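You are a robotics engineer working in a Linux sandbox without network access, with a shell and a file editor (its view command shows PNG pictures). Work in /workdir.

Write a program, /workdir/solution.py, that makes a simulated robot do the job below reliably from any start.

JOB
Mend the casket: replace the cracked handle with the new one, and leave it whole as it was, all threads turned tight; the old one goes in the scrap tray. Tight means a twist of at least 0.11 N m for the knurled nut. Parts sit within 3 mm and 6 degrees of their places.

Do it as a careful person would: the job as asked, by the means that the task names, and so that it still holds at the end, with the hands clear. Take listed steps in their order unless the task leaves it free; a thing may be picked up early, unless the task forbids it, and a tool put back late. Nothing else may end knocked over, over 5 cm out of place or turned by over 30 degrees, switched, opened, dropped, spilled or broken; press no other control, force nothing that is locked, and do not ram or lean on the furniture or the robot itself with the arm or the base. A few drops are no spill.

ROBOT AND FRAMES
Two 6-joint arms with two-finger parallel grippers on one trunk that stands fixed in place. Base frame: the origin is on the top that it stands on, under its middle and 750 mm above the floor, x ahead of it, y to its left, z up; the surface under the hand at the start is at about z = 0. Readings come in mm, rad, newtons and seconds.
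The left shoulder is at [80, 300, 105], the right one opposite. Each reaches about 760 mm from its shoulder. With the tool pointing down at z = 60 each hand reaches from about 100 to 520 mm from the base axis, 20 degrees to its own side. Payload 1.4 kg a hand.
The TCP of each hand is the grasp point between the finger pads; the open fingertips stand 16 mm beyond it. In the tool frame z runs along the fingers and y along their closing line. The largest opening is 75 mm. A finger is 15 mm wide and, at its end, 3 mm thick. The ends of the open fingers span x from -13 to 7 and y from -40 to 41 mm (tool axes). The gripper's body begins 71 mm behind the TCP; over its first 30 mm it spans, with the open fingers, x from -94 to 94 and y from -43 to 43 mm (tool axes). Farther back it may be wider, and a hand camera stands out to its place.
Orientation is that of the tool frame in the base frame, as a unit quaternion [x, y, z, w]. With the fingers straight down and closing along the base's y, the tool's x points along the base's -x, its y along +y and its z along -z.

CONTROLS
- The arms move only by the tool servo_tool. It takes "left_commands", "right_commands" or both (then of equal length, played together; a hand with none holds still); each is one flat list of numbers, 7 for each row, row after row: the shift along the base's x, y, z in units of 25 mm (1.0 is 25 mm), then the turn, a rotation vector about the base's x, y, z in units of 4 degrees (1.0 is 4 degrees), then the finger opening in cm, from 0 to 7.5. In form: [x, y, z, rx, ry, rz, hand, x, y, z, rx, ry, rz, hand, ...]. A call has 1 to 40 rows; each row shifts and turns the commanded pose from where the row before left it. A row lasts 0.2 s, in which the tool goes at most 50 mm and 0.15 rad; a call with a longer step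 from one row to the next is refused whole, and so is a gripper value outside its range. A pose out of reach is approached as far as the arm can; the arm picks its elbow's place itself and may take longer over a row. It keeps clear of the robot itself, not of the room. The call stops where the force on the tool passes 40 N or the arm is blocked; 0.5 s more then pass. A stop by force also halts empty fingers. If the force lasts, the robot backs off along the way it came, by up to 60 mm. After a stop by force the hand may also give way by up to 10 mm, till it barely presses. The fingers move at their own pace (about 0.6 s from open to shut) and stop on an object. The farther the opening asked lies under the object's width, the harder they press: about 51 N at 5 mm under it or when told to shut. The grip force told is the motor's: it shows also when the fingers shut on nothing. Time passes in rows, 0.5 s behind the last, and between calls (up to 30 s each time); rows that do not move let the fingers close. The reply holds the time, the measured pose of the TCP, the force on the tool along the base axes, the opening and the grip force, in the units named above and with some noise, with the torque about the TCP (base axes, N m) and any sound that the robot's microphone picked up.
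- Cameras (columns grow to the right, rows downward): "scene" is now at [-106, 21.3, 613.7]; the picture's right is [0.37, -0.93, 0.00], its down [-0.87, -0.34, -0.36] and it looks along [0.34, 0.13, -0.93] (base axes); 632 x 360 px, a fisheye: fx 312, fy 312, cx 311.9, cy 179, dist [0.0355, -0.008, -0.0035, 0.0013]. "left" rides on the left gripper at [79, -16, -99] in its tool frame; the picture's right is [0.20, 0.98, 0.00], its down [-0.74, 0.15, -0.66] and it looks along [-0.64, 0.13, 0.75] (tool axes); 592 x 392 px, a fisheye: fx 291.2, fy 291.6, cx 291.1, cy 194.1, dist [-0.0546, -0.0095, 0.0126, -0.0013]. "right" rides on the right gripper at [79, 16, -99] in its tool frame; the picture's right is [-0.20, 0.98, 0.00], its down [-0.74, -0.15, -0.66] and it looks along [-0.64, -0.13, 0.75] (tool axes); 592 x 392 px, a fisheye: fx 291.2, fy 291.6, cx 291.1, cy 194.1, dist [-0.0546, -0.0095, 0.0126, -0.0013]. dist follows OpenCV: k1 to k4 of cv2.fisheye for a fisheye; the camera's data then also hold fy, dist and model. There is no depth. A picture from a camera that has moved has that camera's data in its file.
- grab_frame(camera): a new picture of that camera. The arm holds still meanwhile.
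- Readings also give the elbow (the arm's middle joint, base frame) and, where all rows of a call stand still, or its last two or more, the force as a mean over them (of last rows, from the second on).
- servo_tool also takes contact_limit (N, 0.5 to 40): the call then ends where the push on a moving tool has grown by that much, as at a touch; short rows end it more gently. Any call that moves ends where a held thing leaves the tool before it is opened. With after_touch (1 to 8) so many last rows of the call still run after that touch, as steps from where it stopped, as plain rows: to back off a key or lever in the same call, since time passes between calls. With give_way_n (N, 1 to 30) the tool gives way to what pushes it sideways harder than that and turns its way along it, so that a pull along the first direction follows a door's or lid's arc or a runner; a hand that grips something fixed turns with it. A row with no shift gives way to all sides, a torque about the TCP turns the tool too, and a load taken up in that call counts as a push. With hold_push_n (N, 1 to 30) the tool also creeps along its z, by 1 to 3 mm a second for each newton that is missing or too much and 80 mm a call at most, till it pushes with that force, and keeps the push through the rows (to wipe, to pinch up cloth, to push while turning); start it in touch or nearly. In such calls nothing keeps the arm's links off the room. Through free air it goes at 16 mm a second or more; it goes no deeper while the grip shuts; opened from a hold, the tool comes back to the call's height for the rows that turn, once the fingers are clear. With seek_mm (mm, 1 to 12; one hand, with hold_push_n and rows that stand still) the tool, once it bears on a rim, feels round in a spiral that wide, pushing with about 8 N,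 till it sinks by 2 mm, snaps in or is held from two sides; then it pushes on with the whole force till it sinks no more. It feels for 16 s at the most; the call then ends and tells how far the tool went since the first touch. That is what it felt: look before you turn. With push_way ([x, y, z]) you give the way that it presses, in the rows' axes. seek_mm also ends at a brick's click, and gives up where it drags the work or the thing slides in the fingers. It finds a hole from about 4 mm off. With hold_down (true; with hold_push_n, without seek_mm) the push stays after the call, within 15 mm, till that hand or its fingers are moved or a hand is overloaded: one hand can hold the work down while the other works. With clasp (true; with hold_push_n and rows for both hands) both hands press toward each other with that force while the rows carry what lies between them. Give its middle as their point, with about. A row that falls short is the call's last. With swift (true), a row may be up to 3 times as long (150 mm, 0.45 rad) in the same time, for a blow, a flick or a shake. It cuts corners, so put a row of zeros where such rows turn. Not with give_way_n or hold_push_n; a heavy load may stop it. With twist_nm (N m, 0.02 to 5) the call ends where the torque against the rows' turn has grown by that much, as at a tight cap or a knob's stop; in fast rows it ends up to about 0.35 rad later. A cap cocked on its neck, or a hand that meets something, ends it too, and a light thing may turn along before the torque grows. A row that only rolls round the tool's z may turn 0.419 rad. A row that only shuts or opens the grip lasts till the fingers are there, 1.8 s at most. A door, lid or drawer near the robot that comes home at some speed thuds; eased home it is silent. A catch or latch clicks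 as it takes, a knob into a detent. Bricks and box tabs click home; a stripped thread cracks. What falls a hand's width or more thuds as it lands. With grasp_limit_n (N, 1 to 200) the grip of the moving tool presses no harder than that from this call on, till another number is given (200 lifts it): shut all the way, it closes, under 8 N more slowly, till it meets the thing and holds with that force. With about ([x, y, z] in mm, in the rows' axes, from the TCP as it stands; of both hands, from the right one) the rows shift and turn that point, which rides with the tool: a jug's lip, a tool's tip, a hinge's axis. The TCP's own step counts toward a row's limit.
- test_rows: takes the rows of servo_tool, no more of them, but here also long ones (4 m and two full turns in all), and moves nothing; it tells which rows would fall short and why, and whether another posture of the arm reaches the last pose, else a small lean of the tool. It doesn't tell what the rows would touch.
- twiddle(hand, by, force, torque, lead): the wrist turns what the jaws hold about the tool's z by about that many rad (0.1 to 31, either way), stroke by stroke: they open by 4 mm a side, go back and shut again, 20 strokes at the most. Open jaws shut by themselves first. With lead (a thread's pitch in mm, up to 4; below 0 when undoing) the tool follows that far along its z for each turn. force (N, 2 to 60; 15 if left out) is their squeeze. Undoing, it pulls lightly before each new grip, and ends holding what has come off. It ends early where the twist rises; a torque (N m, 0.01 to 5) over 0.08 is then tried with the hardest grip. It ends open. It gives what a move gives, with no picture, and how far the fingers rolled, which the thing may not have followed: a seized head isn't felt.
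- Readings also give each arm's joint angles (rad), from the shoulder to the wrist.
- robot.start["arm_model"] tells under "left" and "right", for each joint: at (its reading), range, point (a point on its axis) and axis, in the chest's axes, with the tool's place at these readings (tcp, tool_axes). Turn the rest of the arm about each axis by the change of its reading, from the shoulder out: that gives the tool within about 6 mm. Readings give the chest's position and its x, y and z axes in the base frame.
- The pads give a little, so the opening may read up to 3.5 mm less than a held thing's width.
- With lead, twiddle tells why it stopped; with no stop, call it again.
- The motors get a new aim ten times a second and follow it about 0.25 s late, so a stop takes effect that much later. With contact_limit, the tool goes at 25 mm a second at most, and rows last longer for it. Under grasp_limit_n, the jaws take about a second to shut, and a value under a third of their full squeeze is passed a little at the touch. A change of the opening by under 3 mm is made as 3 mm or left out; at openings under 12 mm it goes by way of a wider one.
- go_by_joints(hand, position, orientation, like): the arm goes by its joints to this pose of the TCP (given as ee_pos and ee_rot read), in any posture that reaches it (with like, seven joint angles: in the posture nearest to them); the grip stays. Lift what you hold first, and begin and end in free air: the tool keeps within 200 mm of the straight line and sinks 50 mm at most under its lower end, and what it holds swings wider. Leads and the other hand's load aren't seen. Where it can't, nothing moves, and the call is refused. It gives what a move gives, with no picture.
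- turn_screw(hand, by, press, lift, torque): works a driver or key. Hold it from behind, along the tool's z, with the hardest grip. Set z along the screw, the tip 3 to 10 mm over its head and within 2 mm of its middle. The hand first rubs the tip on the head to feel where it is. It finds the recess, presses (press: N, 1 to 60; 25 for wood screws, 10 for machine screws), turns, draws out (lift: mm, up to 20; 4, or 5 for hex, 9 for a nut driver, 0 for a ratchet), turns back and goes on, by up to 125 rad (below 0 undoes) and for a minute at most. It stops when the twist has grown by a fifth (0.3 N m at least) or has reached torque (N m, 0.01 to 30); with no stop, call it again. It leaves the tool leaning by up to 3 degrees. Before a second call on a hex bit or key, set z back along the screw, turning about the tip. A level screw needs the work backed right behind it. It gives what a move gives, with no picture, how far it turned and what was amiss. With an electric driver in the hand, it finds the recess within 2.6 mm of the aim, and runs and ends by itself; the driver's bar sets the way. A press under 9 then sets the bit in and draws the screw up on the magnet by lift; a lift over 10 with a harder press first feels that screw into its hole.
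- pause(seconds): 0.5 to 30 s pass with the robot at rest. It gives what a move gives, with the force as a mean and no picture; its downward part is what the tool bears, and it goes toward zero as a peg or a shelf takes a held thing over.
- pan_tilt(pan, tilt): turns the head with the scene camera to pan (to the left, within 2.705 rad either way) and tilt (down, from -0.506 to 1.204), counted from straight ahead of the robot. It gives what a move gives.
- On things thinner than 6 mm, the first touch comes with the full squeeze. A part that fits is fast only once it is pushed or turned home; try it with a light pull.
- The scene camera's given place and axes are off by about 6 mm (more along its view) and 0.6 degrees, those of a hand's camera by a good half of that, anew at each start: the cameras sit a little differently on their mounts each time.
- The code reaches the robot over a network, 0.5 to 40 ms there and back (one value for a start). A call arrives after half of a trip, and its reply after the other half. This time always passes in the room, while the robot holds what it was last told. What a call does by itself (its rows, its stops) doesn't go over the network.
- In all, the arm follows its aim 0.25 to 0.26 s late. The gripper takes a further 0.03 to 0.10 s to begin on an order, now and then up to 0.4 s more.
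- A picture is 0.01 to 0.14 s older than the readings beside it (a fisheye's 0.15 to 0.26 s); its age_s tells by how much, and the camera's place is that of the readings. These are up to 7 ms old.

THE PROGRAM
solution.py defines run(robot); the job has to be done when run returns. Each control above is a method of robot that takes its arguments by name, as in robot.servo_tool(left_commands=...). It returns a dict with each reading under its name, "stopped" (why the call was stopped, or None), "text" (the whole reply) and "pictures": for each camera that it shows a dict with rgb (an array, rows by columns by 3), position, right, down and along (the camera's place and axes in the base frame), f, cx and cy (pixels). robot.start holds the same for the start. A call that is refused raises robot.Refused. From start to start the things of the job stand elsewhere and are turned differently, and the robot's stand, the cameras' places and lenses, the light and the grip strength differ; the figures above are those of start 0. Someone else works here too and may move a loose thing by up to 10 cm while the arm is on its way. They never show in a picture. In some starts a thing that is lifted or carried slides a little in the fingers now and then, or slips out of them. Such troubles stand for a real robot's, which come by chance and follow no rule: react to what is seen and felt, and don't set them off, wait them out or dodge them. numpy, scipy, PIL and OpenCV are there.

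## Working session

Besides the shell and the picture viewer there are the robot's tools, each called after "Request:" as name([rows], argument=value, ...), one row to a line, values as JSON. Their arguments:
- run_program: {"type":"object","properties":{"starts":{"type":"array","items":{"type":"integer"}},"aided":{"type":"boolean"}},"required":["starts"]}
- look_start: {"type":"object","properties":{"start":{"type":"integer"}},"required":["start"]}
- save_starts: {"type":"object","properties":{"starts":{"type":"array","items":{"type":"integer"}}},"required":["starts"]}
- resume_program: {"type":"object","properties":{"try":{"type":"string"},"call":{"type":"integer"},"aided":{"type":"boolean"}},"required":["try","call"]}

Start 0 reads:
time_s: 0.0
left_ee_pos: [397.0, 294.5, 117.2]
left_ee_rot: [-0.004, 1.0, -0.006, -0.003]
left_ft_force: [-0.5, -0.2, 0.5]
left_moment: [0.01, -0.04, 0.02]
left_gripper_width: 75.0
left_grip_force: 0.0
left_joint angles: [0.009, 0.431, 0.0, 1.332, 1.384, 1.559, 0.016]
left_elbow: [190.0, 298.9, 345.1]
right_ee_pos: [398.2, -294.1, 124.9]
right_ee_rot: [0.001, 1.0, 0.005, -0.004]
right_ft_force: [-0.1, 0.1, -1.4]
right_moment: [-0.03, -0.02, 0.01]
right_gripper_width: 75.0
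right_grip_force: 0.1
right_joint angles: [0.01, 0.442, 0.0, 1.286, 1.422, 1.56, 0.012]
right_elbow: [192.9, -298.9, 343.9]
chest position: [0.0, 0.0, 105.1]
chest axes: [[1.0, 0.0, 0.0], [0.0, 1.0, 0.0], [0.0, 0.0, 1.0]]
head pan, tilt: [0.375, 1.201]
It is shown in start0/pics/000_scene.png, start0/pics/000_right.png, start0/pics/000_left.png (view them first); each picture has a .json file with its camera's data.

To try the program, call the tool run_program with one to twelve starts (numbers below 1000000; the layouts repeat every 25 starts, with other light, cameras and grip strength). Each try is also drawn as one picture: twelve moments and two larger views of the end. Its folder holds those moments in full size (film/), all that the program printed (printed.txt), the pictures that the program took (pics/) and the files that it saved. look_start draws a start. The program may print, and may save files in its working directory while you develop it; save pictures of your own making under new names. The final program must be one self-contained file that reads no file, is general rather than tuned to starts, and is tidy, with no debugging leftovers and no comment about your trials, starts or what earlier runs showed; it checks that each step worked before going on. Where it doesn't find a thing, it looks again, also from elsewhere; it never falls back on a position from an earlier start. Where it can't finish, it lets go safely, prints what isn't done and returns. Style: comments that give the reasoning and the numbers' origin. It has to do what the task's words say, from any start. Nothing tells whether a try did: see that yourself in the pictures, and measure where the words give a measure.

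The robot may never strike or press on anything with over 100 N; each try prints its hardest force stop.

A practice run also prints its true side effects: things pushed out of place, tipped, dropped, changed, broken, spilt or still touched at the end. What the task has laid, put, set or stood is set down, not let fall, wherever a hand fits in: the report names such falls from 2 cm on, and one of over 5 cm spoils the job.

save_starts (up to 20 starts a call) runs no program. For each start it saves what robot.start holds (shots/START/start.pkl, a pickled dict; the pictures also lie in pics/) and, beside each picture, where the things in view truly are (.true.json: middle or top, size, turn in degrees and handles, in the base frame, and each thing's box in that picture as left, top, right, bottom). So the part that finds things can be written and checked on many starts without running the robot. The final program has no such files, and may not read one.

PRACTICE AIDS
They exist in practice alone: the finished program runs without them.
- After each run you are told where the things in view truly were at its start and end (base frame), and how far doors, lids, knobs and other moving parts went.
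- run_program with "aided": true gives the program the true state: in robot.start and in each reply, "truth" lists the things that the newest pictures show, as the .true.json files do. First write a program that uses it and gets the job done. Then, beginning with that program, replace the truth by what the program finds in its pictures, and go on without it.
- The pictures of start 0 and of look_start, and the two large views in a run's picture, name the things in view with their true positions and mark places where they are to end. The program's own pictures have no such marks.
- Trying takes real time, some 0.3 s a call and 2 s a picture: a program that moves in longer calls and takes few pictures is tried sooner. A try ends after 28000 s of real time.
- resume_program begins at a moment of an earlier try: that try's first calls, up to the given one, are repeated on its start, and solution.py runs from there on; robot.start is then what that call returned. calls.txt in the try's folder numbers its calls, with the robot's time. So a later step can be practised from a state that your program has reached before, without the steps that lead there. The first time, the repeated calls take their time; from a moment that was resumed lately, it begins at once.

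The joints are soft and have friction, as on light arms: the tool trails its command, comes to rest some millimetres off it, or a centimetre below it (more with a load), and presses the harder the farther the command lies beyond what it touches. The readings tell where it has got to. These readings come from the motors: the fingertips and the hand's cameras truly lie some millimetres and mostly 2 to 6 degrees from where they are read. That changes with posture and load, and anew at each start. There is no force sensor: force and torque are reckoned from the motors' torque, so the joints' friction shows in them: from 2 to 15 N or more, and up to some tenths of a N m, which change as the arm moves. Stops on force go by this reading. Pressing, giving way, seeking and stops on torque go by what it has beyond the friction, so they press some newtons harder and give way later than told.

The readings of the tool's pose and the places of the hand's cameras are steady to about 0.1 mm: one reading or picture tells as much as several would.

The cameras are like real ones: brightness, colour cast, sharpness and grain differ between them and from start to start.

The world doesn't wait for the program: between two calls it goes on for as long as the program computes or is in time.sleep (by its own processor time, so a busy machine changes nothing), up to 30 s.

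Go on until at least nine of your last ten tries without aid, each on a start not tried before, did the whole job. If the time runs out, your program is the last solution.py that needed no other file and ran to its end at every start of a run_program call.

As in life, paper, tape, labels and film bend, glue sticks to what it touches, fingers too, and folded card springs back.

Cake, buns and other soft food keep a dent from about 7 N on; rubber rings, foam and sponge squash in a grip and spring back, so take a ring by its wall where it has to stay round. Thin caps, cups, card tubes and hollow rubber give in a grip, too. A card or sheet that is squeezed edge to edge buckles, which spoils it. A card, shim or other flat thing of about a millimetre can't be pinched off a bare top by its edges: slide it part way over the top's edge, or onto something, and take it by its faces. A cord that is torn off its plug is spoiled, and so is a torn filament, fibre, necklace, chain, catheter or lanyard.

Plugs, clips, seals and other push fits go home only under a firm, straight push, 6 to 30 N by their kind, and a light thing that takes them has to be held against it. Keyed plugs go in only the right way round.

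```bash
cd /workdir; ls -laR . | head -50; cat start0/pics/*.json; nproc; free -g; python3 -V; pip list 2>/dev/null
```

```text
.:
total 16
drwxr-xr-x  4 agent agent 4096 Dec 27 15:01 .
drwxr-xr-x 22 root  root  4096 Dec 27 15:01 ..
drwxr-xr-x  2 agent agent 4096 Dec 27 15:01 pics
drwxr-xr-x  3 agent agent 4096 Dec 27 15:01 start0

./pics:
total 8
drwxr-xr-x 2 agent agent 4096 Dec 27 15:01 .
drwxr-xr-x 4 agent agent 4096 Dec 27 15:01 ..

./start0:
total 12
drwxr-xr-x 3 agent agent 4096 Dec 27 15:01 .
drwxr-xr-x 4 agent agent 4096 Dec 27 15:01 ..
drwxr-xr-x 2 agent agent 4096 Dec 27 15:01 pics

./start0/pics:
total 900
drwxr-xr-x 2 agent agent   4096 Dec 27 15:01 .
drwxr-xr-x 3 agent agent   4096 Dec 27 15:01 ..
-rw-r--r-- 1 agent agent    272 Jan  1  1970 000_left.json
-rw-r--r-- 1 agent agent 303083 Jan  1  1970 000_left.png
-rw-r--r-- 1 agent agent    273 Jan  1  1970 000_right.json
-rw-r--r-- 1 agent agent 282027 Jan  1  1970 000_right.png
-rw-r--r-- 1 agent agent    270 Jan  1  1970 000_scene.json
-rw-r--r-- 1 agent agent 314865 Jan  1  1970 000_scene.png
{"position": [318.1, 278.5, 216.8], "right": [-0.2092, 0.9778, -0.0107], "down": [0.7408, 0.1656, 0.651], "along": [0.6384, 0.1284, -0.759], "f": 291.2, "cx": 291.1, "cy": 194.1, "fy": 291.6, "dist": [-0.0546, -0.0095, 0.0126, -0.0013], "model": "fisheye", "age_s": 0.221}{"position": [320.2, -279.1, 225.2], "right": [0.2037, 0.979, 0.0086], "down": [0.7437, -0.1605, 0.649], "along": [0.6368, -0.1257, -0.7607], "f": 291.2, "cx": 291.1, "cy": 194.1, "fy": 291.6, "dist": [-0.0546, -0.0095, 0.0126, -0.0013], "model": "fisheye", "age_s": 0.238}{"position": [-106.0, 21.3, 613.7], "right": [0.3661, -0.9306, 0.0], "down": [-0.8673, -0.3412, -0.3624], "along": [0.3372, 0.1327, -0.932], "f": 312.0, "cx": 311.9, "cy": 179.0,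 "fy": 312.0, "dist": [0.0355, -0.008, -0.0035, 0.0013], "model": "fisheye", "age_s": 0.165}2
               total        used        free      shared  buff/cache   available
Mem:               3           0           3           0           0           3
Swap:              0           0           0
Python 3.13.15
```

View /workdir/start0/pics/000_scene.png

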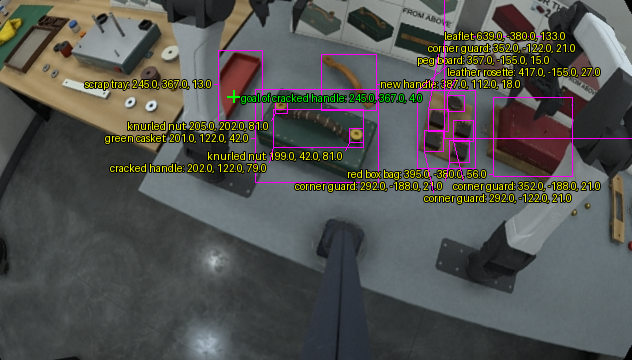

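View /workdir/start0/pics/000_right.png

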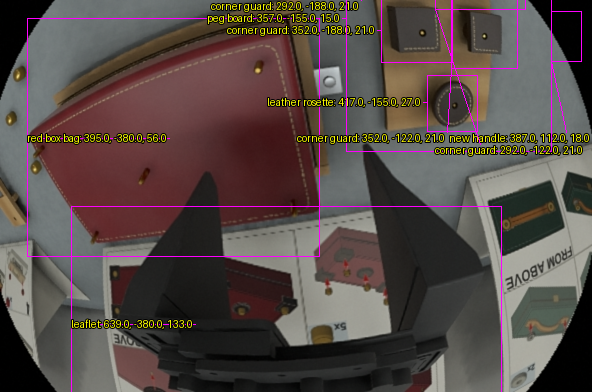

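View /workdir/start0/pics/000_left.png

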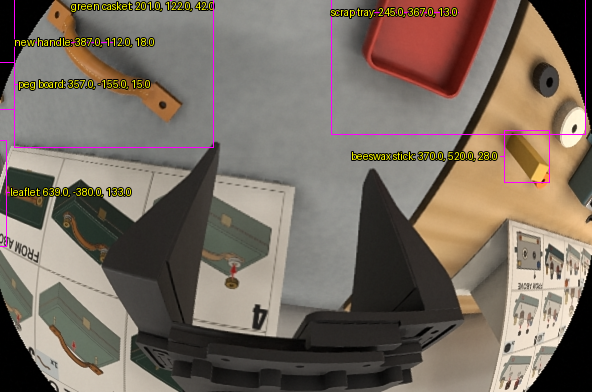

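Request:
save_starts(starts=[0,1,2,3,4,5,6,7,8,9,10,11,12])

```text
shots/0: start.pkl, pics/000_scene.true.json, pics/000_right.true.json, pics/000_left.true.json
shots/1: start.pkl, pics/000_scene.true.json, pics/000_right.true.json, pics/000_left.true.json
shots/2: start.pkl, pics/000_scene.true.json, pics/000_right.true.json, pics/000_left.true.json
shots/3: start.pkl, pics/000_scene.true.json, pics/000_right.true.json, pics/000_left.true.json
shots/4: start.pkl, pics/000_scene.true.json, pics/000_right.true.json, pics/000_left.true.json
shots/5: start.pkl, pics/000_scene.true.json, pics/000_right.true.json, pics/000_left.true.json
shots/6: start.pkl, pics/000_scene.true.json, pics/000_right.true.json, pics/000_left.true.json
shots/7: start.pkl, pics/000_scene.true.json, pics/000_right.true.json, pics/000_left.true.json
shots/8: start.pkl, pics/000_scene.true.json, pics/000_right.true.json, pics/000_left.true.json
shots/9: start.pkl, pics/000_scene.true.json, pics/000_right.true.json, pics/000_left.true.json
shots/10: start.pkl, pics/000_scene.true.json, pics/000_right.true.json, pics/000_left.true.json
shots/11: start.pkl, pics/000_scene.true.json, pics/000_right.true.json, pics/000_left.true.json
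shots/12: start.pkl, pics/000_scene.true.json, pics/000_right.true.json, pics/000_left.true.json
```

```bash
cd /workdir; python3 -c "
import numpy, scipy, PIL, cv2; print(numpy.__version__, scipy.__version__, PIL.__version__, cv2.__version__)"; python3 -c "import matplotlib" ; python3 -c "import sklearn"; python3 -c "import torch"; which gcc g++
```

```text
2.3.5 1.16.1 12.3.0 4.12.0Traceback (most recent call last):
  File "<string>", line 1, in <module>
    import matplotlib
ModuleNotFoundError: No module named 'matplotlib'
Traceback (most recent call last):
  File "<string>", line 1, in <module>
    import sklearn
ModuleNotFoundError: No module named 'sklearn'
Traceback (most recent call last):
  File "<string>", line 1, in <module>
    import torch
ModuleNotFoundError: No module named 'torch'
which: no gcc in (/usr/local/sbin:/usr/local/bin:/usr/sbin:/usr/bin:/sbin:/bin)
which: no g++ in (/usr/local/sbin:/usr/local/bin:/usr/sbin:/usr/bin:/sbin:/bin)
```

```bash
cd /workdir; ls shots/0/pics; cat shots/0/pics/000_scene.true.json; echo; python3 -c "
import pickle
d=pickle.load(open('shots/0/start.pkl','rb'))
for k,v in d.items():
    if k=='pictures':
        for c,p in v.items(): print(c,{a:(b if a!='rgb' else b.shape) for a,b in p.items()})
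    else: print(k,':',v)
"
```

```text
000_left.json
000_left.png
000_left.true.json
000_right.json
000_right.png
000_right.true.json
000_scene.json
000_scene.png
000_scene.true.json
{"time_s": 0.0, "things": [{"name": "green casket", "centre": [201.0, 122.0, 42.0], "size": [224.0, 123.0, 84.0], "yaw": -92.0, "tilt": 0, "foot_top_z": [0.0, 84.0], "box": [255, 89, 378, 182]}, {"name": "new handle", "centre": [387.0, 112.0, 18.0], "size": [188.0, 24.0, 35.0], "yaw": 56.0, "tilt": 0, "foot_top_z": [0.0, 35.0], "box": [321, 54, 376, 110]}, {"name": "knurled nut", "centre": [205.0, 202.0, 81.0], "size": [25.0, 25.0, 13.0], "yaw": -92.0, "tilt": 0, "foot_top_z": [75.0, 88.0], "box": [275, 101, 287, 113]}, {"name": "knurled nut", "centre": [199.0, 42.0, 81.0], "size": [25.0, 25.0, 13.0], "yaw": -92.0, "tilt": 0, "foot_top_z": [75.0, 88.0], "box": [349, 128, 363, 142]}, {"name": "cracked handle", "centre": [202.0, 122.0, 79.0], "size": [188.0, 24.0, 35.0], "yaw": -92.0, "tilt": 0, "foot_top_z": [62.0, 97.0], "box": [273, 109, 363, 147]}, {"name": "scrap tray", "top": [245.0, 367.0, 4.0], "size": [74.0, 219.0], "yaw": -90.0}, {"name": "red box bag", "centre": [395.0, -380.0, 56.0], "size": [200.0, 120.0, 91.0], "yaw": -90.0, "tilt": 0, "foot_top_z": [10.0, 101.0], "box": [493, 97, 572, 176]}, {"name": "corner guard", "centre": [352.0, -188.0, 21.0], "size": [35.0, 35.0, 18.0], "yaw": 180.0, "tilt": 0, "foot_top_z": [12.0, 30.0], "box": [453, 120, 473, 141]}, {"name": "leather rosette", "centre": [417.0, -155.0, 27.0], "size": [42.0, 42.0, 6.0], "yaw": -90.0, "tilt": 0, "foot_top_z": [24.0, 30.0], "box": [447, 95, 464, 111]}, {"name": "corner guard", "centre": [292.0, -188.0, 21.0], "size": [35.0, 35.0, 18.0], "yaw": 180.0, "tilt": 0, "foot_top_z": [12.0, 30.0], "box": [449, 140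, 469, 162]}, {"name": "peg board", "centre": [357.0, -155.0, 15.0], "size": [112.0, 180.0, 29.0], "yaw": -90.0, "tilt": 0, "foot_top_z": [0.0, 29.0], "box": [417, 90, 475, 168]}, {"name": "scrap tray", "centre": [245.0, 367.0, 13.0], "size": [80.0, 225.0, 26.0], "yaw": -90.0, "tilt": 0, "foot_top_z": [0.0, 26.0], "box": [218, 50, 262, 120]}, {"name": "corner guard", "centre": [352.0, -122.0, 21.0], "size": [35.0, 35.0, 18.0], "yaw": 90.0, "tilt": 0, "foot_top_z": [12.0, 30.0], "box": [428, 109, 448, 131]}, {"name": "corner guard", "centre": [292.0, -122.0, 21.0], "size": [35.0, 35.0, 18.0], "yaw": 90.0, "tilt": 0, "foot_top_z": [12.0, 30.0], "box": [424, 130, 443, 151]}, {"name": "beeswax stick", "centre": [370.0, 520.0, 28.0], "size": [20.0, 20.0, 55.0], "yaw": -82.0, "tilt": 0, "foot_top_z": [0.0, 55.0]}, {"name": "leaflet", "centre": [639.0, -380.0, 133.0], "size": [420.0, 193.0, 265.0], "yaw": -90.0, "tilt": 0, "foot_top_z": [0.0, 265.0], "box": [444, -41, 640, 138]}]}
stopped : None
text : time_s: 0.0
left_ee_pos: [397.0, 294.5, 117.2]
left_ee_rot: [-0.004, 1.0, -0.006, -0.003]
left_ft_force: [-0.5, -0.2, 0.5]
left_moment: [0.01, -0.04, 0.02]
left_gripper_width: 75.0
left_grip_force: 0.0
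left_joint angles: [0.009, 0.431, 0.0, 1.332, 1.384, 1.559, 0.016]
left_elbow: [190.0, 298.9, 345.1]
right_ee_pos: [398.2, -294.1, 124.9]
right_ee_rot: [0.001, 1.0, 0.005, -0.004]
right_ft_force: [-0.1, 0.1, -1.4]
right_moment: [-0.03, -0.02, 0.01]
right_gripper_width: 75.0
right_grip_force: 0.1
right_joint angles: [0.01, 0.442, 0.0, 1.286, 1.422, 1.56, 0.012]
right_elbow: [192.9, -298.9, 343.9]
chest position: [0.0, 0.0, 105.1]
chest axes: [[1.0, 0.0, 0.0], [0.0, 1.0, 0.0], [0.0, 0.0, 1.0]]
head pan, tilt: [0.375, 1.201]
time_s : 0.0
left_ee_pos : [397.0, 294.5, 117.2]
left_ee_rot : [-0.004, 1.0, -0.006, -0.003]
left_ft_force : [-0.5, -0.2, 0.5]
left_moment : [0.01, -0.04, 0.02]
left_gripper_width : 75.0
left_grip_force : 0.0
left_joint angles : [0.009, 0.431, 0.0, 1.332, 1.384, 1.559, 0.016]
left_elbow : [190.0, 298.9, 345.1]
right_ee_pos : [398.2, -294.1, 124.9]
right_ee_rot : [0.001, 1.0, 0.005, -0.004]
right_ft_force : [-0.1, 0.1, -1.4]
right_moment : [-0.03, -0.02, 0.01]
right_gripper_width : 75.0
right_grip_force : 0.1
right_joint angles : [0.01, 0.442, 0.0, 1.286, 1.422, 1.56, 0.012]
right_elbow : [192.9, -298.9, 343.9]
chest position : [0.0, 0.0, 105.1]
chest axes : [[1.0, 0.0, 0.0], [0.0, 1.0, 0.0], [0.0, 0.0, 1.0]]
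head pan, tilt : [0.375, 1.201]
scene {'position': array([-106. ,   21.3,  613.7]), 'right': array([ 0.3661, -0.9306,  0.    ]), 'down': array([-0.8673, -0.3412, -0.3624]), 'along': array([ 0.3372,  0.1327, -0.932 ]), 'f': 312.0, 'cx': 311.9, 'cy': 179.0, 'fy': 312.0, 'dist': array([ 0.0355, -0.008 , -0.0035,  0.0013]), 'model': 'fisheye', 'age_s': 0.165, 'rgb': (360, 632, 3)}
right {'position': array([ 320.2, -279.1,  225.2]), 'right': array([0.2037, 0.979 , 0.0086]), 'down': array([ 0.7437, -0.1605,  0.649 ]), 'along': array([ 0.6368, -0.1257, -0.7607]), 'f': 291.2, 'cx': 291.1, 'cy': 194.1, 'fy': 291.6, 'dist': array([-0.0546, -0.0095,  0.0126, -0.0013]), 'model': 'fisheye', 'age_s': 0.238, 'rgb': (392, 592, 3)}
left {'position': array([318.1, 278.5, 216.8]), 'right': array([-0.2092,  0.9778, -0.0107]), 'down': array([0.7408, 0.1656, 0.651 ]), 'along': array([ 0.6384,  0.1284, -0.759 ]), 'f': 291.2, 'cx': 291.1, 'cy': 194.1, 'fy': 291.6, 'dist': array([-0.0546, -0.0095,  0.0126, -0.0013]), 'model': 'fisheye', 'age_s': 0.221, 'rgb': (392, 592, 3)}
arm_model : {'left': {'at': [0.0089, 0.43057, 0.0, 1.33151, 1.38422, 1.5591, 0.01518], 'range': [[-2.58309, 3.01942], [-1.53589, 2.05949], [0.0, 0.0], [0.03491, 3.05433], [-1.53589, 1.53589], [0.03491, 3.10669], [-2.05949, 2.05949]], 'point': [[60.0, 300.0, -40.9], [80.0, 299.8, 0.0], [80.0, 299.8, 0.0], [190.2, 298.8, 239.9], [442.1, 296.6, 252.3], [481.3, 296.3, 178.1], [441.6, 296.2, 143.0]], 'axis': [[0.0, 0.0, -1.0], [0.0089, 1.0, 0.0], [0.0, 0.0, 0.0], [0.0089, 1.0, 0.0], [0.0089, 1.0, 0.0], [1.0, -0.0089, -0.0048], [0.0049, 0.0116, 0.9999]], 'slides': [False, False, False, False, False, False, False], 'tcp': [396.9, 294.4, 12.2], 'tool_axes': [[-1.0, -0.0062, 0.005], [-0.0063, 0.9999, -0.0116], [-0.0049, -0.0116, -0.9999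]]}, 'right': {'at': [0.01065, 0.44104, 0.0, 1.28648, 1.42192, 1.55998, 0.01169], 'range': [[-2.58309, 3.01942], [-1.53589, 2.05949], [0.0, 0.0], [0.03491, 3.05433], [-1.53589, 1.53589], [0.03491, 3.10669], [-2.05949, 2.05949]], 'point': [[60.0, -300.0, -40.9], [80.0, -299.8, 0.0], [80.0, -299.8, 0.0], [192.7, -298.6, 238.8], [444.0, -295.9, 259.8], [482.9, -295.5, 185.5], [443.2, -295.5, 150.5]], 'axis': [[0.0, 0.0, 1.0], [-0.0107, 0.9999, 0.0], [0.0, 0.0, 0.0], [-0.0107, 0.9999, 0.0], [-0.0107, 0.9999, 0.0], [-0.9999, -0.0107, 0.0079], [-0.008, 0.0107, -0.9999]], 'slides': [False, False, False, False, False, False, False], 'tcp': [398.1, -294.1, 19.9], 'tool_axes': [[-1.0, 0.001, 0.008], [0.0011, 0.9999, 0.0107], [-0.008, 0.0107, -0.9999]]}}
```

Request:
save_starts(starts=[13,14,15,16,17,18,19,20,21,22,23,24])

```text
shots/13: start.pkl, pics/000_scene.true.json, pics/000_right.true.json, pics/000_left.true.json
shots/14: start.pkl, pics/000_scene.true.json, pics/000_right.true.json, pics/000_left.true.json
shots/15: start.pkl, pics/000_scene.true.json, pics/000_right.true.json, pics/000_left.true.json
shots/16: start.pkl, pics/000_scene.true.json, pics/000_right.true.json, pics/000_left.true.json
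shots/17: start.pkl, pics/000_scene.true.json, pics/000_right.true.json, pics/000_left.true.json
shots/18: start.pkl, pics/000_scene.true.json, pics/000_right.true.json, pics/000_left.true.json
shots/19: start.pkl, pics/000_scene.true.json, pics/000_right.true.json, pics/000_left.true.json
shots/20: start.pkl, pics/000_scene.true.json, pics/000_right.true.json, pics/000_left.true.json
shots/21: start.pkl, pics/000_scene.true.json, pics/000_right.true.json, pics/000_left.true.json
shots/22: start.pkl, pics/000_scene.true.json, pics/000_right.true.json, pics/000_left.true.json
shots/23: start.pkl, pics/000_scene.true.json, pics/000_right.true.json, pics/000_left.true.json
shots/24: start.pkl, pics/000_scene.true.json, pics/000_right.true.json, pics/000_left.true.json
```

```bash
cd /workdir; python3 -c "
import json,pickle,glob
import cv2,numpy as np
ims=[]
for s in range(25):
    d=pickle.load(open(f'shots/{s}/start.pkl','rb'))
    th={}
    L=[]
    for c in ['scene','left','right']:
        for t in json.load(open(f'shots/{s}/pics/000_{c}.true.json'))['things']:
            if 'centre' in t and (t['name'],t['centre']) not in L:
                L.append((t['name'],t['centre'])); th.setdefault(t['name'],[]).append((t['centre'],t['yaw'],t['size']))
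    print(s, d['head pan, tilt'], d['pictures']['scene']['position'], d['left_ee_pos'], d['right_ee_pos'],d['chest position'])
    for n in ['green casket','new handle','cracked handle','knurled nut','scrap tray']:
        print('   ',n,th.get(n))
    print('   ',[ (n,v[0][0]) for n,v in th.items() if n not in ['green casket','new handle','cracked handle','knurled nut','scrap tray','corner guard','leather rosette']])
    im=d['pictures']['scene']['rgb'][:,:,::-1].copy()
    cv2.putText(im,str(s),(10,340),0,1,(0,255,255),2)
    ims.append(cv2.resize(im,(632,360)))
ims+= [ims[0]*0]*2
for k in range(3):
    cv2.imwrite(f'pics/m{k}.png',np.vstack([np.hstack(ims[k*9+i*3:k*9+i*3+3]) for i in range(3)]))
"
```

```text
0 [0.375, 1.201] [-106.    21.3  613.7] [397.0, 294.5, 117.2] [398.2, -294.1, 124.9] [0.0, 0.0, 105.1]
    green casket [([201.0, 122.0, 42.0], -92.0, [224.0, 123.0, 84.0])]
    new handle [([387.0, 112.0, 18.0], 56.0, [188.0, 24.0, 35.0])]
    cracked handle [([202.0, 122.0, 79.0], -92.0, [188.0, 24.0, 35.0])]
    knurled nut [([205.0, 202.0, 81.0], -92.0, [25.0, 25.0, 13.0]), ([199.0, 42.0, 81.0], -92.0, [25.0, 25.0, 13.0])]
    scrap tray [([245.0, 367.0, 13.0], -90.0, [80.0, 225.0, 26.0])]
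    [('red box bag', [395.0, -380.0, 56.0]), ('peg board', [357.0, -155.0, 15.0]), ('beeswax stick', [370.0, 520.0, 28.0]), ('leaflet', [639.0, -380.0, 133.0])]
1 [0.075, 0.764] [-73.7   6.5 645.7] [397.4, 294.0, 117.0] [398.2, -293.9, 124.4] [-0.3, 0.0, 105.1]
    green casket [([379.0, 109.0, 42.0], -70.0, [224.0, 123.0, 84.0])]
    new handle [([386.0, -76.0, 18.0], -173.0, [188.0, 24.0, 35.0])]
    cracked handle [([380.0, 109.0, 79.0], -70.0, [188.0, 24.0, 35.0])]
    knurled nut [([352.0, 184.0, 81.0], -70.0, [25.0, 25.0, 13.0]), ([408.0, 34.0, 81.0], -70.0, [25.0, 25.0, 13.0])]
    scrap tray [([245.0, 317.0, 13.0], -90.0, [80.0, 225.0, 26.0])]
    [('handle collar', [352.0, 184.0, 71.0]), ('peg board', [357.0, -205.0, 15.0]), ('red box bag', [395.0, -430.0, 56.0])]
2 [0.524, 1.201] [-109.8   29.   613.7] [397.9, 293.7, 117.9] [397.1, -294.3, 125.4] [0.2, -0.1, 105.2]
    green casket [([312.0, 130.0, 42.0], -62.0, [224.0, 123.0, 84.0])]
    new handle [([289.0, -91.0, 18.0], 166.0, [188.0, 24.0, 35.0])]
    cracked handle [([314.0, 131.0, 79.0], -62.0, [188.0, 24.0, 35.0])]
    knurled nut [([277.0, 201.0, 81.0], -62.0, [25.0, 25.0, 13.0]), ([351.0, 60.0, 81.0], -62.0, [25.0, 25.0, 13.0])]
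    scrap tray [([245.0, 317.0, 13.0], -90.0, [80.0, 225.0, 26.0])]
    [('handle collar', [277.0, 201.0, 71.0]), ('peg board', [357.0, -205.0, 15.0]), ('red box bag', [395.0, -430.0, 56.0])]
3 [0.777, 1.196] [-118.4   41.   614. ] [398.5, 293.6, 118.2] [398.0, -293.6, 125.2] [0.2, 0.0, 105.0]
    green casket [([164.0, 38.0, 42.0], -115.0, [224.0, 123.0, 84.0])]
    new handle [([381.0, 48.0, 18.0], 144.0, [188.0, 24.0, 35.0])]
    cracked handle [([166.0, 37.0, 79.0], -115.0, [188.0, 24.0, 35.0])]
    knurled nut [([199.0, 110.0, 81.0], -115.0, [25.0, 25.0, 13.0]), ([132.0, -35.0, 81.0], -115.0, [25.0, 25.0, 13.0])]
    scrap tray [([245.0, 267.0, 13.0], -90.0, [80.0, 225.0, 26.0])]
    [('peg board', [357.0, -255.0, 15.0]), ('beeswax stick', [370.0, 420.0, 28.0]), ('black spindle nut', [290.0, 410.0, 8.0]), ('red box bag', [395.0, -480.0, 56.0])]
4 [0.658, 0.806] [-89.4  54.5 637. ] [397.8, 294.0, 117.3] [397.1, -294.0, 125.3] [0.1, 0.0, 105.0]
    green casket [([328.0, 132.0, 42.0], -65.0, [224.0, 123.0, 84.0])]
    new handle [([299.0, -71.0, 18.0], 13.0, [188.0, 24.0, 35.0])]
    cracked handle [([329.0, 132.0, 79.0], -65.0, [188.0, 24.0, 35.0])]
    knurled nut [([296.0, 205.0, 81.0], -65.0, [25.0, 25.0, 13.0]), ([363.0, 60.0, 81.0], -65.0, [25.0, 25.0, 13.0])]
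    scrap tray [([245.0, 317.0, 13.0], -90.0, [80.0, 225.0, 26.0])]
    [('handle collar', [296.0, 205.0, 71.0]), ('peg board', [357.0, -205.0, 15.0]), ('red box bag', [395.0, -430.0, 56.0])]
5 [0.009, 1.201] [-1.020e+02  4.000e-01  6.137e+02] [397.7, 293.0, 117.9] [397.5, -294.2, 125.2] [0.2, 0.1, 105.2]
    green casket [([275.0, 139.0, 42.0], -97.0, [224.0, 123.0, 84.0])]
    new handle [([318.0, -73.0, 18.0], 20.0, [188.0, 24.0, 35.0])]
    cracked handle [([276.0, 139.0, 79.0], -97.0, [188.0, 24.0, 35.0])]
    knurled nut [([287.0, 218.0, 81.0], -97.0, [25.0, 25.0, 13.0]), ([266.0, 59.0, 81.0], -97.0, [25.0, 25.0, 13.0])]
    scrap tray [([245.0, 317.0, 13.0], -90.0, [80.0, 225.0, 26.0])]
    [('handle collar', [287.0, 218.0, 71.0]), ('peg board', [357.0, -205.0, 15.0]), ('red box bag', [395.0, -430.0, 56.0]), ('beeswax stick', [370.0, 470.0, 28.0])]
6 [0.415, 1.037] [-95.7  28.3 624.2] [397.0, 293.8, 118.3] [398.1, -294.2, 125.0] [0.0, 0.1, 105.1]
    green casket [([331.0, 113.0, 42.0], -67.0, [224.0, 123.0, 84.0])]
    new handle [([273.0, -92.0, 18.0], 14.0, [188.0, 24.0, 35.0])]
    cracked handle [([332.0, 114.0, 79.0], -67.0, [188.0, 24.0, 35.0])]
    knurled nut [([301.0, 188.0, 81.0], -67.0, [25.0, 25.0, 13.0]), ([363.0, 40.0, 81.0], -67.0, [25.0, 25.0, 13.0])]
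    scrap tray [([245.0, 317.0, 13.0], -90.0, [80.0, 225.0, 26.0])]
    [('handle collar', [301.0, 188.0, 71.0]), ('peg board', [357.0, -205.0, 15.0]), ('red box bag', [395.0, -430.0, 56.0])]
7 [0.302, 1.168] [-102.1   18.1  615.6] [397.9, 294.4, 117.4] [397.9, -294.6, 125.0] [-0.1, -0.2, 105.0]
    green casket [([332.0, 116.0, 42.0], -84.0, [224.0, 123.0, 84.0])]
    new handle [([154.0, 261.0, 18.0], -100.0, [188.0, 24.0, 35.0])]
    cracked handle [([333.0, 116.0, 79.0], -84.0, [188.0, 24.0, 35.0])]
    knurled nut [([325.0, 196.0, 81.0], -84.0, [25.0, 25.0, 13.0]), ([342.0, 36.0, 81.0], -84.0, [25.0, 25.0, 13.0])]
    scrap tray [([245.0, 417.0, 13.0], -90.0, [80.0, 225.0, 26.0])]
    [('handle collar', [325.0, 196.0, 71.0]), ('red box bag', [395.0, -330.0, 56.0]), ('leaflet', [576.0, 199.0, 133.0]), ('peg board', [357.0, -105.0, 15.0])]
8 [0.209, 1.075] [-93.9  14.1 621.6] [397.7, 294.1, 117.3] [396.9, -294.6, 124.7] [-0.2, 0.2, 105.3]
    green casket [([317.0, 74.0, 42.0], -119.0, [224.0, 123.0, 84.0])]
    new handle [([201.0, -101.0, 18.0], -10.0, [188.0, 24.0, 35.0])]
    cracked handle [([318.0, 74.0, 79.0], -119.0, [188.0, 24.0, 35.0])]
    knurled nut [([357.0, 144.0, 81.0], -119.0, [25.0, 25.0, 13.0]), ([279.0, 4.0, 81.0], -119.0, [25.0, 25.0, 13.0])]
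    scrap tray [([245.0, 317.0, 13.0], -90.0, [80.0, 225.0, 26.0])]
    [('handle collar', [357.0, 144.0, 71.0]), ('peg board', [357.0, -205.0, 15.0]), ('red box bag', [395.0, -430.0, 56.0]), ('beeswax stick', [370.0, 470.0, 28.0])]
9 [0.635, 1.152] [-110.3   36.6  616.5] [397.4, 294.6, 119.8] [397.8, -294.9, 124.4] [-0.1, 0.1, 104.9]
    green casket [([357.0, 20.0, 42.0], -91.0, [224.0, 123.0, 84.0])]
    new handle [([169.0, 99.0, 18.0], 137.0, [188.0, 24.0, 35.0])]
    cracked handle [([359.0, 20.0, 79.0], -91.0, [188.0, 24.0, 35.0])]
    knurled nut [([360.0, 100.0, 81.0], -91.0, [25.0, 25.0, 13.0]), ([357.0, -60.0, 81.0], -91.0, [25.0, 25.0, 13.0])]
    scrap tray [([245.0, 317.0, 13.0], -90.0, [80.0, 225.0, 26.0])]
    [('handle collar', [360.0, 100.0, 71.0]), ('red box bag', [395.0, -430.0, 56.0]), ('peg board', [357.0, -205.0, 15.0])]
10 [0.503, 0.815] [-86.5  40.5 641.4] [397.2, 294.2, 117.2] [398.4, -294.7, 124.4] [0.0, -0.0, 105.1]
    green casket [([281.0, 152.0, 42.0], -94.0, [224.0, 123.0, 84.0])]
    new handle [([421.0, 140.0, 18.0], 91.0, [188.0, 24.0, 35.0])]
    cracked handle [([283.0, 152.0, 79.0], -94.0, [188.0, 24.0, 35.0])]
    knurled nut [([288.0, 232.0, 81.0], -94.0, [25.0, 25.0, 13.0]), ([277.0, 73.0, 81.0], -94.0, [25.0, 25.0, 13.0])]
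    scrap tray [([245.0, 367.0, 13.0], -90.0, [80.0, 225.0, 26.0])]
    [('handle collar', [288.0, 232.0, 71.0]), ('red box bag', [395.0, -380.0, 56.0]), ('peg board', [357.0, -155.0, 15.0]), ('leaflet', [563.0, 189.0, 133.0])]
11 [0.672, 1.014] [-103.7   44.8  625.9] [396.9, 293.6, 117.2] [398.1, -294.4, 124.5] [0.0, 0.1, 105.1]
    green casket [([378.0, 59.0, 42.0], -88.0, [224.0, 123.0, 84.0])]
    new handle [([167.0, 48.0, 18.0], -169.0, [188.0, 24.0, 35.0])]
    cracked handle [([379.0, 59.0, 79.0], -88.0, [188.0, 24.0, 35.0])]
    knurled nut [([377.0, 139.0, 81.0], -88.0, [25.0, 25.0, 13.0]), ([382.0, -21.0, 81.0], -88.0, [25.0, 25.0, 13.0])]
    scrap tray [([245.0, 317.0, 13.0], -90.0, [80.0, 225.0, 26.0])]
    [('handle collar', [377.0, 139.0, 71.0]), ('peg board', [357.0, -205.0, 15.0]), ('red box bag', [395.0, -430.0, 56.0])]
12 [0.517, 1.19] [-108.9   29.   614.3] [397.2, 293.8, 116.0] [397.9, -294.4, 124.4] [0.0, -0.0, 105.1]
    green casket [([330.0, 68.0, 42.0], -93.0, [224.0, 123.0, 84.0])]
    new handle [([171.0, 141.0, 18.0], -125.0, [188.0, 24.0, 35.0])]
    cracked handle [([332.0, 68.0, 79.0], -93.0, [188.0, 24.0, 35.0])]
    knurled nut [([337.0, 148.0, 81.0], -93.0, [25.0, 25.0, 13.0]), ([327.0, -12.0, 81.0], -93.0, [25.0, 25.0, 13.0])]
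    scrap tray [([245.0, 317.0, 13.0], -90.0, [80.0, 225.0, 26.0])]
    [('handle collar', [337.0, 148.0, 71.0]), ('peg board', [357.0, -205.0, 15.0]), ('red box bag', [395.0, -430.0, 56.0]), ('beeswax stick', [370.0, 470.0, 28.0])]
13 [0.407, 1.133] [-101.9   25.1  617.8] [397.7, 293.5, 117.6] [398.3, -294.3, 124.9] [-0.0, -0.1, 105.0]
    green casket [([168.0, 87.0, 42.0], -111.0, [224.0, 123.0, 84.0])]
    new handle [([358.0, 117.0, 18.0], -82.0, [188.0, 24.0, 35.0])]
    cracked handle [([170.0, 87.0, 79.0], -111.0, [188.0, 24.0, 35.0])]
    knurled nut [([198.0, 162.0, 81.0], -111.0, [25.0, 25.0, 13.0]), ([142.0, 12.0, 81.0], -111.0, [25.0, 25.0, 13.0])]
    scrap tray [([245.0, 317.0, 13.0], -90.0, [80.0, 225.0, 26.0])]
    [('peg board', [357.0, -205.0, 15.0]), ('red box bag', [395.0, -430.0, 56.0]), ('beeswax stick', [370.0, 470.0, 28.0]), ('leaflet', [582.0, 158.0, 133.0])]
14 [0.394, 0.976] [-91.3  28.6 628.6] [397.4, 293.8, 117.0] [397.4, -294.7, 124.5] [0.1, -0.1, 105.0]
    green casket [([360.0, 110.0, 42.0], -118.0, [224.0, 123.0, 84.0])]
    new handle [([330.0, -89.0, 18.0], 169.0, [188.0, 24.0, 35.0])]
    cracked handle [([361.0, 109.0, 79.0], -118.0, [188.0, 24.0, 35.0])]
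    knurled nut [([399.0, 180.0, 81.0], -118.0, [25.0, 25.0, 13.0]), ([323.0, 39.0, 81.0], -118.0, [25.0, 25.0, 13.0])]
    scrap tray [([245.0, 317.0, 13.0], -90.0, [80.0, 225.0, 26.0])]
    [('handle collar', [399.0, 180.0, 71.0]), ('peg board', [357.0, -205.0, 15.0]), ('red box bag', [395.0, -430.0, 56.0]), ('beeswax stick', [370.0, 470.0, 28.0])]
15 [0.393, 0.949] [-89.7  29.2 630.7] [397.5, 294.3, 117.6] [398.2, -295.1, 125.3] [0.0, -0.0, 104.8]
    green casket [([375.0, 125.0, 42.0], -117.0, [224.0, 123.0, 84.0])]
    new handle [([243.0, -45.0, 18.0], 7.0, [188.0, 24.0, 35.0])]
    cracked handle [([376.0, 125.0, 79.0], -117.0, [188.0, 24.0, 35.0])]
    knurled nut [([412.0, 196.0, 81.0], -117.0, [25.0, 25.0, 13.0]), ([340.0, 53.0, 81.0], -117.0, [25.0, 25.0, 13.0])]
    scrap tray [([245.0, 317.0, 13.0], -90.0, [80.0, 225.0, 26.0])]
    [('handle collar', [412.0, 196.0, 71.0]), ('red box bag', [395.0, -430.0, 56.0]), ('peg board', [357.0, -205.0, 15.0])]
16 [0.169, 1.201] [-102.8    9.7  613.7] [399.1, 294.5, 107.9] [397.9, -294.2, 125.1] [-0.1, -0.2, 104.9]
    green casket [([373.0, 259.0, 42.0], -106.0, [224.0, 123.0, 84.0])]
    new handle [([208.0, 19.0, 18.0], 19.0, [188.0, 24.0, 35.0])]
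    cracked handle [([374.0, 259.0, 79.0], -106.0, [188.0, 24.0, 35.0])]
    knurled nut [([396.0, 336.0, 81.0], -106.0, [25.0, 25.0, 13.0]), ([352.0, 182.0, 81.0], -106.0, [25.0, 25.0, 13.0])]
    scrap tray [([200.0, 207.0, 13.0], -169.0, [80.0, 225.0, 26.0])]
    [('handle collar', [396.0, 336.0, 71.0]), ('red box bag', [395.0, -330.0, 56.0]), ('leaflet', [592.0, 202.0, 133.0]), ('peg board', [357.0, -105.0, 15.0])]
17 [0.244, 1.147] [-99.7  15.  616.9] [397.7, 293.3, 116.7] [397.8, -294.7, 124.5] [0.0, 0.0, 105.1]
    green casket [([226.0, 90.0, 42.0], -73.0, [224.0, 123.0, 84.0])]
    new handle [([363.0, 16.0, 18.0], -99.0, [188.0, 24.0, 35.0])]
    cracked handle [([227.0, 90.0, 79.0], -73.0, [188.0, 24.0, 35.0])]
    knurled nut [([203.0, 166.0, 81.0], -73.0, [25.0, 25.0, 13.0]), ([251.0, 14.0, 81.0], -73.0, [25.0, 25.0, 13.0])]
    scrap tray [([245.0, 317.0, 13.0], -90.0, [80.0, 225.0, 26.0])]
    [('peg board', [357.0, -205.0, 15.0]), ('red box bag', [395.0, -430.0, 56.0]), ('beeswax stick', [370.0, 470.0, 28.0]), ('black spindle nut', [290.0, 460.0, 8.0])]
18 [0.469, 1.141] [-104.2   28.3  617.2] [397.6, 294.2, 119.8] [397.9, -294.6, 125.1] [-0.1, -0.1, 105.0]
    green casket [([376.0, 132.0, 42.0], -119.0, [224.0, 123.0, 84.0])]
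    new handle [([311.0, -73.0, 18.0], -174.0, [188.0, 24.0, 35.0])]
    cracked handle [([377.0, 131.0, 79.0], -119.0, [188.0, 24.0, 35.0])]
    knurled nut [([416.0, 201.0, 81.0], -119.0, [25.0, 25.0, 13.0]), ([338.0, 61.0, 81.0], -119.0, [25.0, 25.0, 13.0])]
    scrap tray [([245.0, 317.0, 13.0], -90.0, [80.0, 225.0, 26.0])]
    [('handle collar', [416.0, 201.0, 71.0]), ('peg board', [357.0, -205.0, 15.0]), ('red box bag', [395.0, -430.0, 56.0])]
19 [0.661, 1.009] [-103.    44.4  626.3] [397.7, 293.8, 118.3] [397.0, -294.9, 125.5] [0.0, -0.1, 105.1]
    green casket [([194.0, 108.0, 42.0], -78.0, [224.0, 123.0, 84.0])]
    new handle [([382.0, -39.0, 18.0], -64.0, [188.0, 24.0, 35.0])]
    cracked handle [([196.0, 108.0, 79.0], -78.0, [188.0, 24.0, 35.0])]
    knurled nut [([179.0, 187.0, 81.0], -78.0, [25.0, 25.0, 13.0]), ([212.0, 30.0, 81.0], -78.0, [25.0, 25.0, 13.0])]
    scrap tray [([245.0, 317.0, 13.0], -90.0, [80.0, 225.0, 26.0])]
    [('peg board', [357.0, -205.0, 15.0]), ('red box bag', [395.0, -430.0, 56.0]), ('beeswax stick', [370.0, 470.0, 28.0]), ('black spindle nut', [290.0, 460.0, 8.0])]
20 [-0.26, 1.189] [-103.   -15.2  614.4] [398.0, 294.5, 116.2] [398.2, -294.7, 124.5] [-0.0, 0.2, 105.3]
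    green casket [([231.0, 79.0, 42.0], -88.0, [224.0, 123.0, 84.0])]
    new handle [([367.0, -116.0, 18.0], -13.0, [188.0, 24.0, 35.0])]
    cracked handle [([232.0, 79.0, 79.0], -88.0, [188.0, 24.0, 35.0])]
    knurled nut [([229.0, 159.0, 81.0], -88.0, [25.0, 25.0, 13.0]), ([235.0, -1.0, 81.0], -88.0, [25.0, 25.0, 13.0])]
    scrap tray [([245.0, 267.0, 13.0], -90.0, [80.0, 225.0, 26.0])]
    [('peg board', [357.0, -255.0, 15.0]), ('beeswax stick', [370.0, 420.0, 28.0]), ('black spindle nut', [290.0, 410.0, 8.0]), ('red box bag', [395.0, -480.0, 56.0])]
21 [0.185, 1.201] [-103.    10.7  613.7] [397.2, 293.5, 116.7] [397.5, -294.3, 124.4] [0.2, 0.1, 104.8]
    green casket [([353.0, 72.0, 42.0], -90.0, [224.0, 123.0, 84.0])]
    new handle [([295.0, -134.0, 18.0], 10.0, [188.0, 24.0, 35.0])]
    cracked handle [([355.0, 72.0, 79.0], -90.0, [188.0, 24.0, 35.0])]
    knurled nut [([355.0, 152.0, 81.0], -90.0, [25.0, 25.0, 13.0]), ([355.0, -8.0, 81.0], -90.0, [25.0, 25.0, 13.0])]
    scrap tray [([245.0, 267.0, 13.0], -90.0, [80.0, 225.0, 26.0])]
    [('handle collar', [355.0, 152.0, 71.0]), ('peg board', [357.0, -255.0, 15.0]), ('beeswax stick', [370.0, 420.0, 28.0]), ('black spindle nut', [290.0, 410.0, 8.0])]
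22 [0.789, 1.155] [-116.6   43.7  616.4] [397.3, 293.3, 116.5] [398.1, -294.3, 124.5] [-0.2, -0.1, 105.0]
    green casket [([323.0, 122.0, 42.0], -97.0, [224.0, 123.0, 84.0])]
    new handle [([258.0, -90.0, 18.0], 2.0, [188.0, 24.0, 35.0])]
    cracked handle [([324.0, 122.0, 79.0], -97.0, [188.0, 24.0, 35.0])]
    knurled nut [([334.0, 201.0, 81.0], -97.0, [25.0, 25.0, 13.0]), ([315.0, 42.0, 81.0], -97.0, [25.0, 25.0, 13.0])]
    scrap tray [([245.0, 317.0, 13.0], -90.0, [80.0, 225.0, 26.0])]
    [('handle collar', [334.0, 201.0, 71.0]), ('red box bag', [395.0, -430.0, 56.0]), ('peg board', [357.0, -205.0, 15.0])]
23 [0.524, 1.201] [-109.8   29.   613.7] [398.7, 294.2, 125.0] [398.5, -294.4, 125.0] [0.1, 0.1, 105.0]
    green casket [([326.0, 136.0, 42.0], -113.0, [224.0, 123.0, 84.0])]
    new handle [([210.0, -65.0, 18.0], 170.0, [188.0, 24.0, 35.0])]
    cracked handle [([328.0, 135.0, 79.0], -113.0, [188.0, 24.0, 35.0])]
    knurled nut [([359.0, 209.0, 81.0], -113.0, [25.0, 25.0, 13.0]), ([297.0, 62.0, 81.0], -113.0, [25.0, 25.0, 13.0])]
    scrap tray None
    [('handle collar', [359.0, 209.0, 71.0]), ('peg board', [307.0, -255.0, 15.0]), ('beeswax stick', [320.0, 420.0, 28.0]), ('red box bag', [345.0, -480.0, 56.0]), ('black spindle nut', [240.0, 410.0, 8.0])]
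24 [-0.066, 1.201] [-102.1   -3.8  613.7] [397.4, 294.2, 118.0] [397.7, -294.9, 125.0] [0.1, -0.1, 105.0]
    green casket [([212.0, 105.0, 42.0], -44.0, [224.0, 123.0, 84.0])]
    new handle [([260.0, -83.0, 18.0], -4.0, [188.0, 24.0, 35.0])]
    cracked handle [([213.0, 106.0, 79.0], -44.0, [188.0, 24.0, 35.0])]
    knurled nut [([155.0, 161.0, 81.0], -44.0, [25.0, 25.0, 13.0]), ([271.0, 50.0, 81.0], -44.0, [25.0, 25.0, 13.0])]
    scrap tray [([245.0, 317.0, 13.0], -90.0, [80.0, 225.0, 26.0])]
    [('peg board', [357.0, -205.0, 15.0]), ('red box bag', [395.0, -430.0, 56.0]), ('beeswax stick', [370.0, 470.0, 28.0]), ('black spindle nut', [290.0, 460.0, 8.0])]
```

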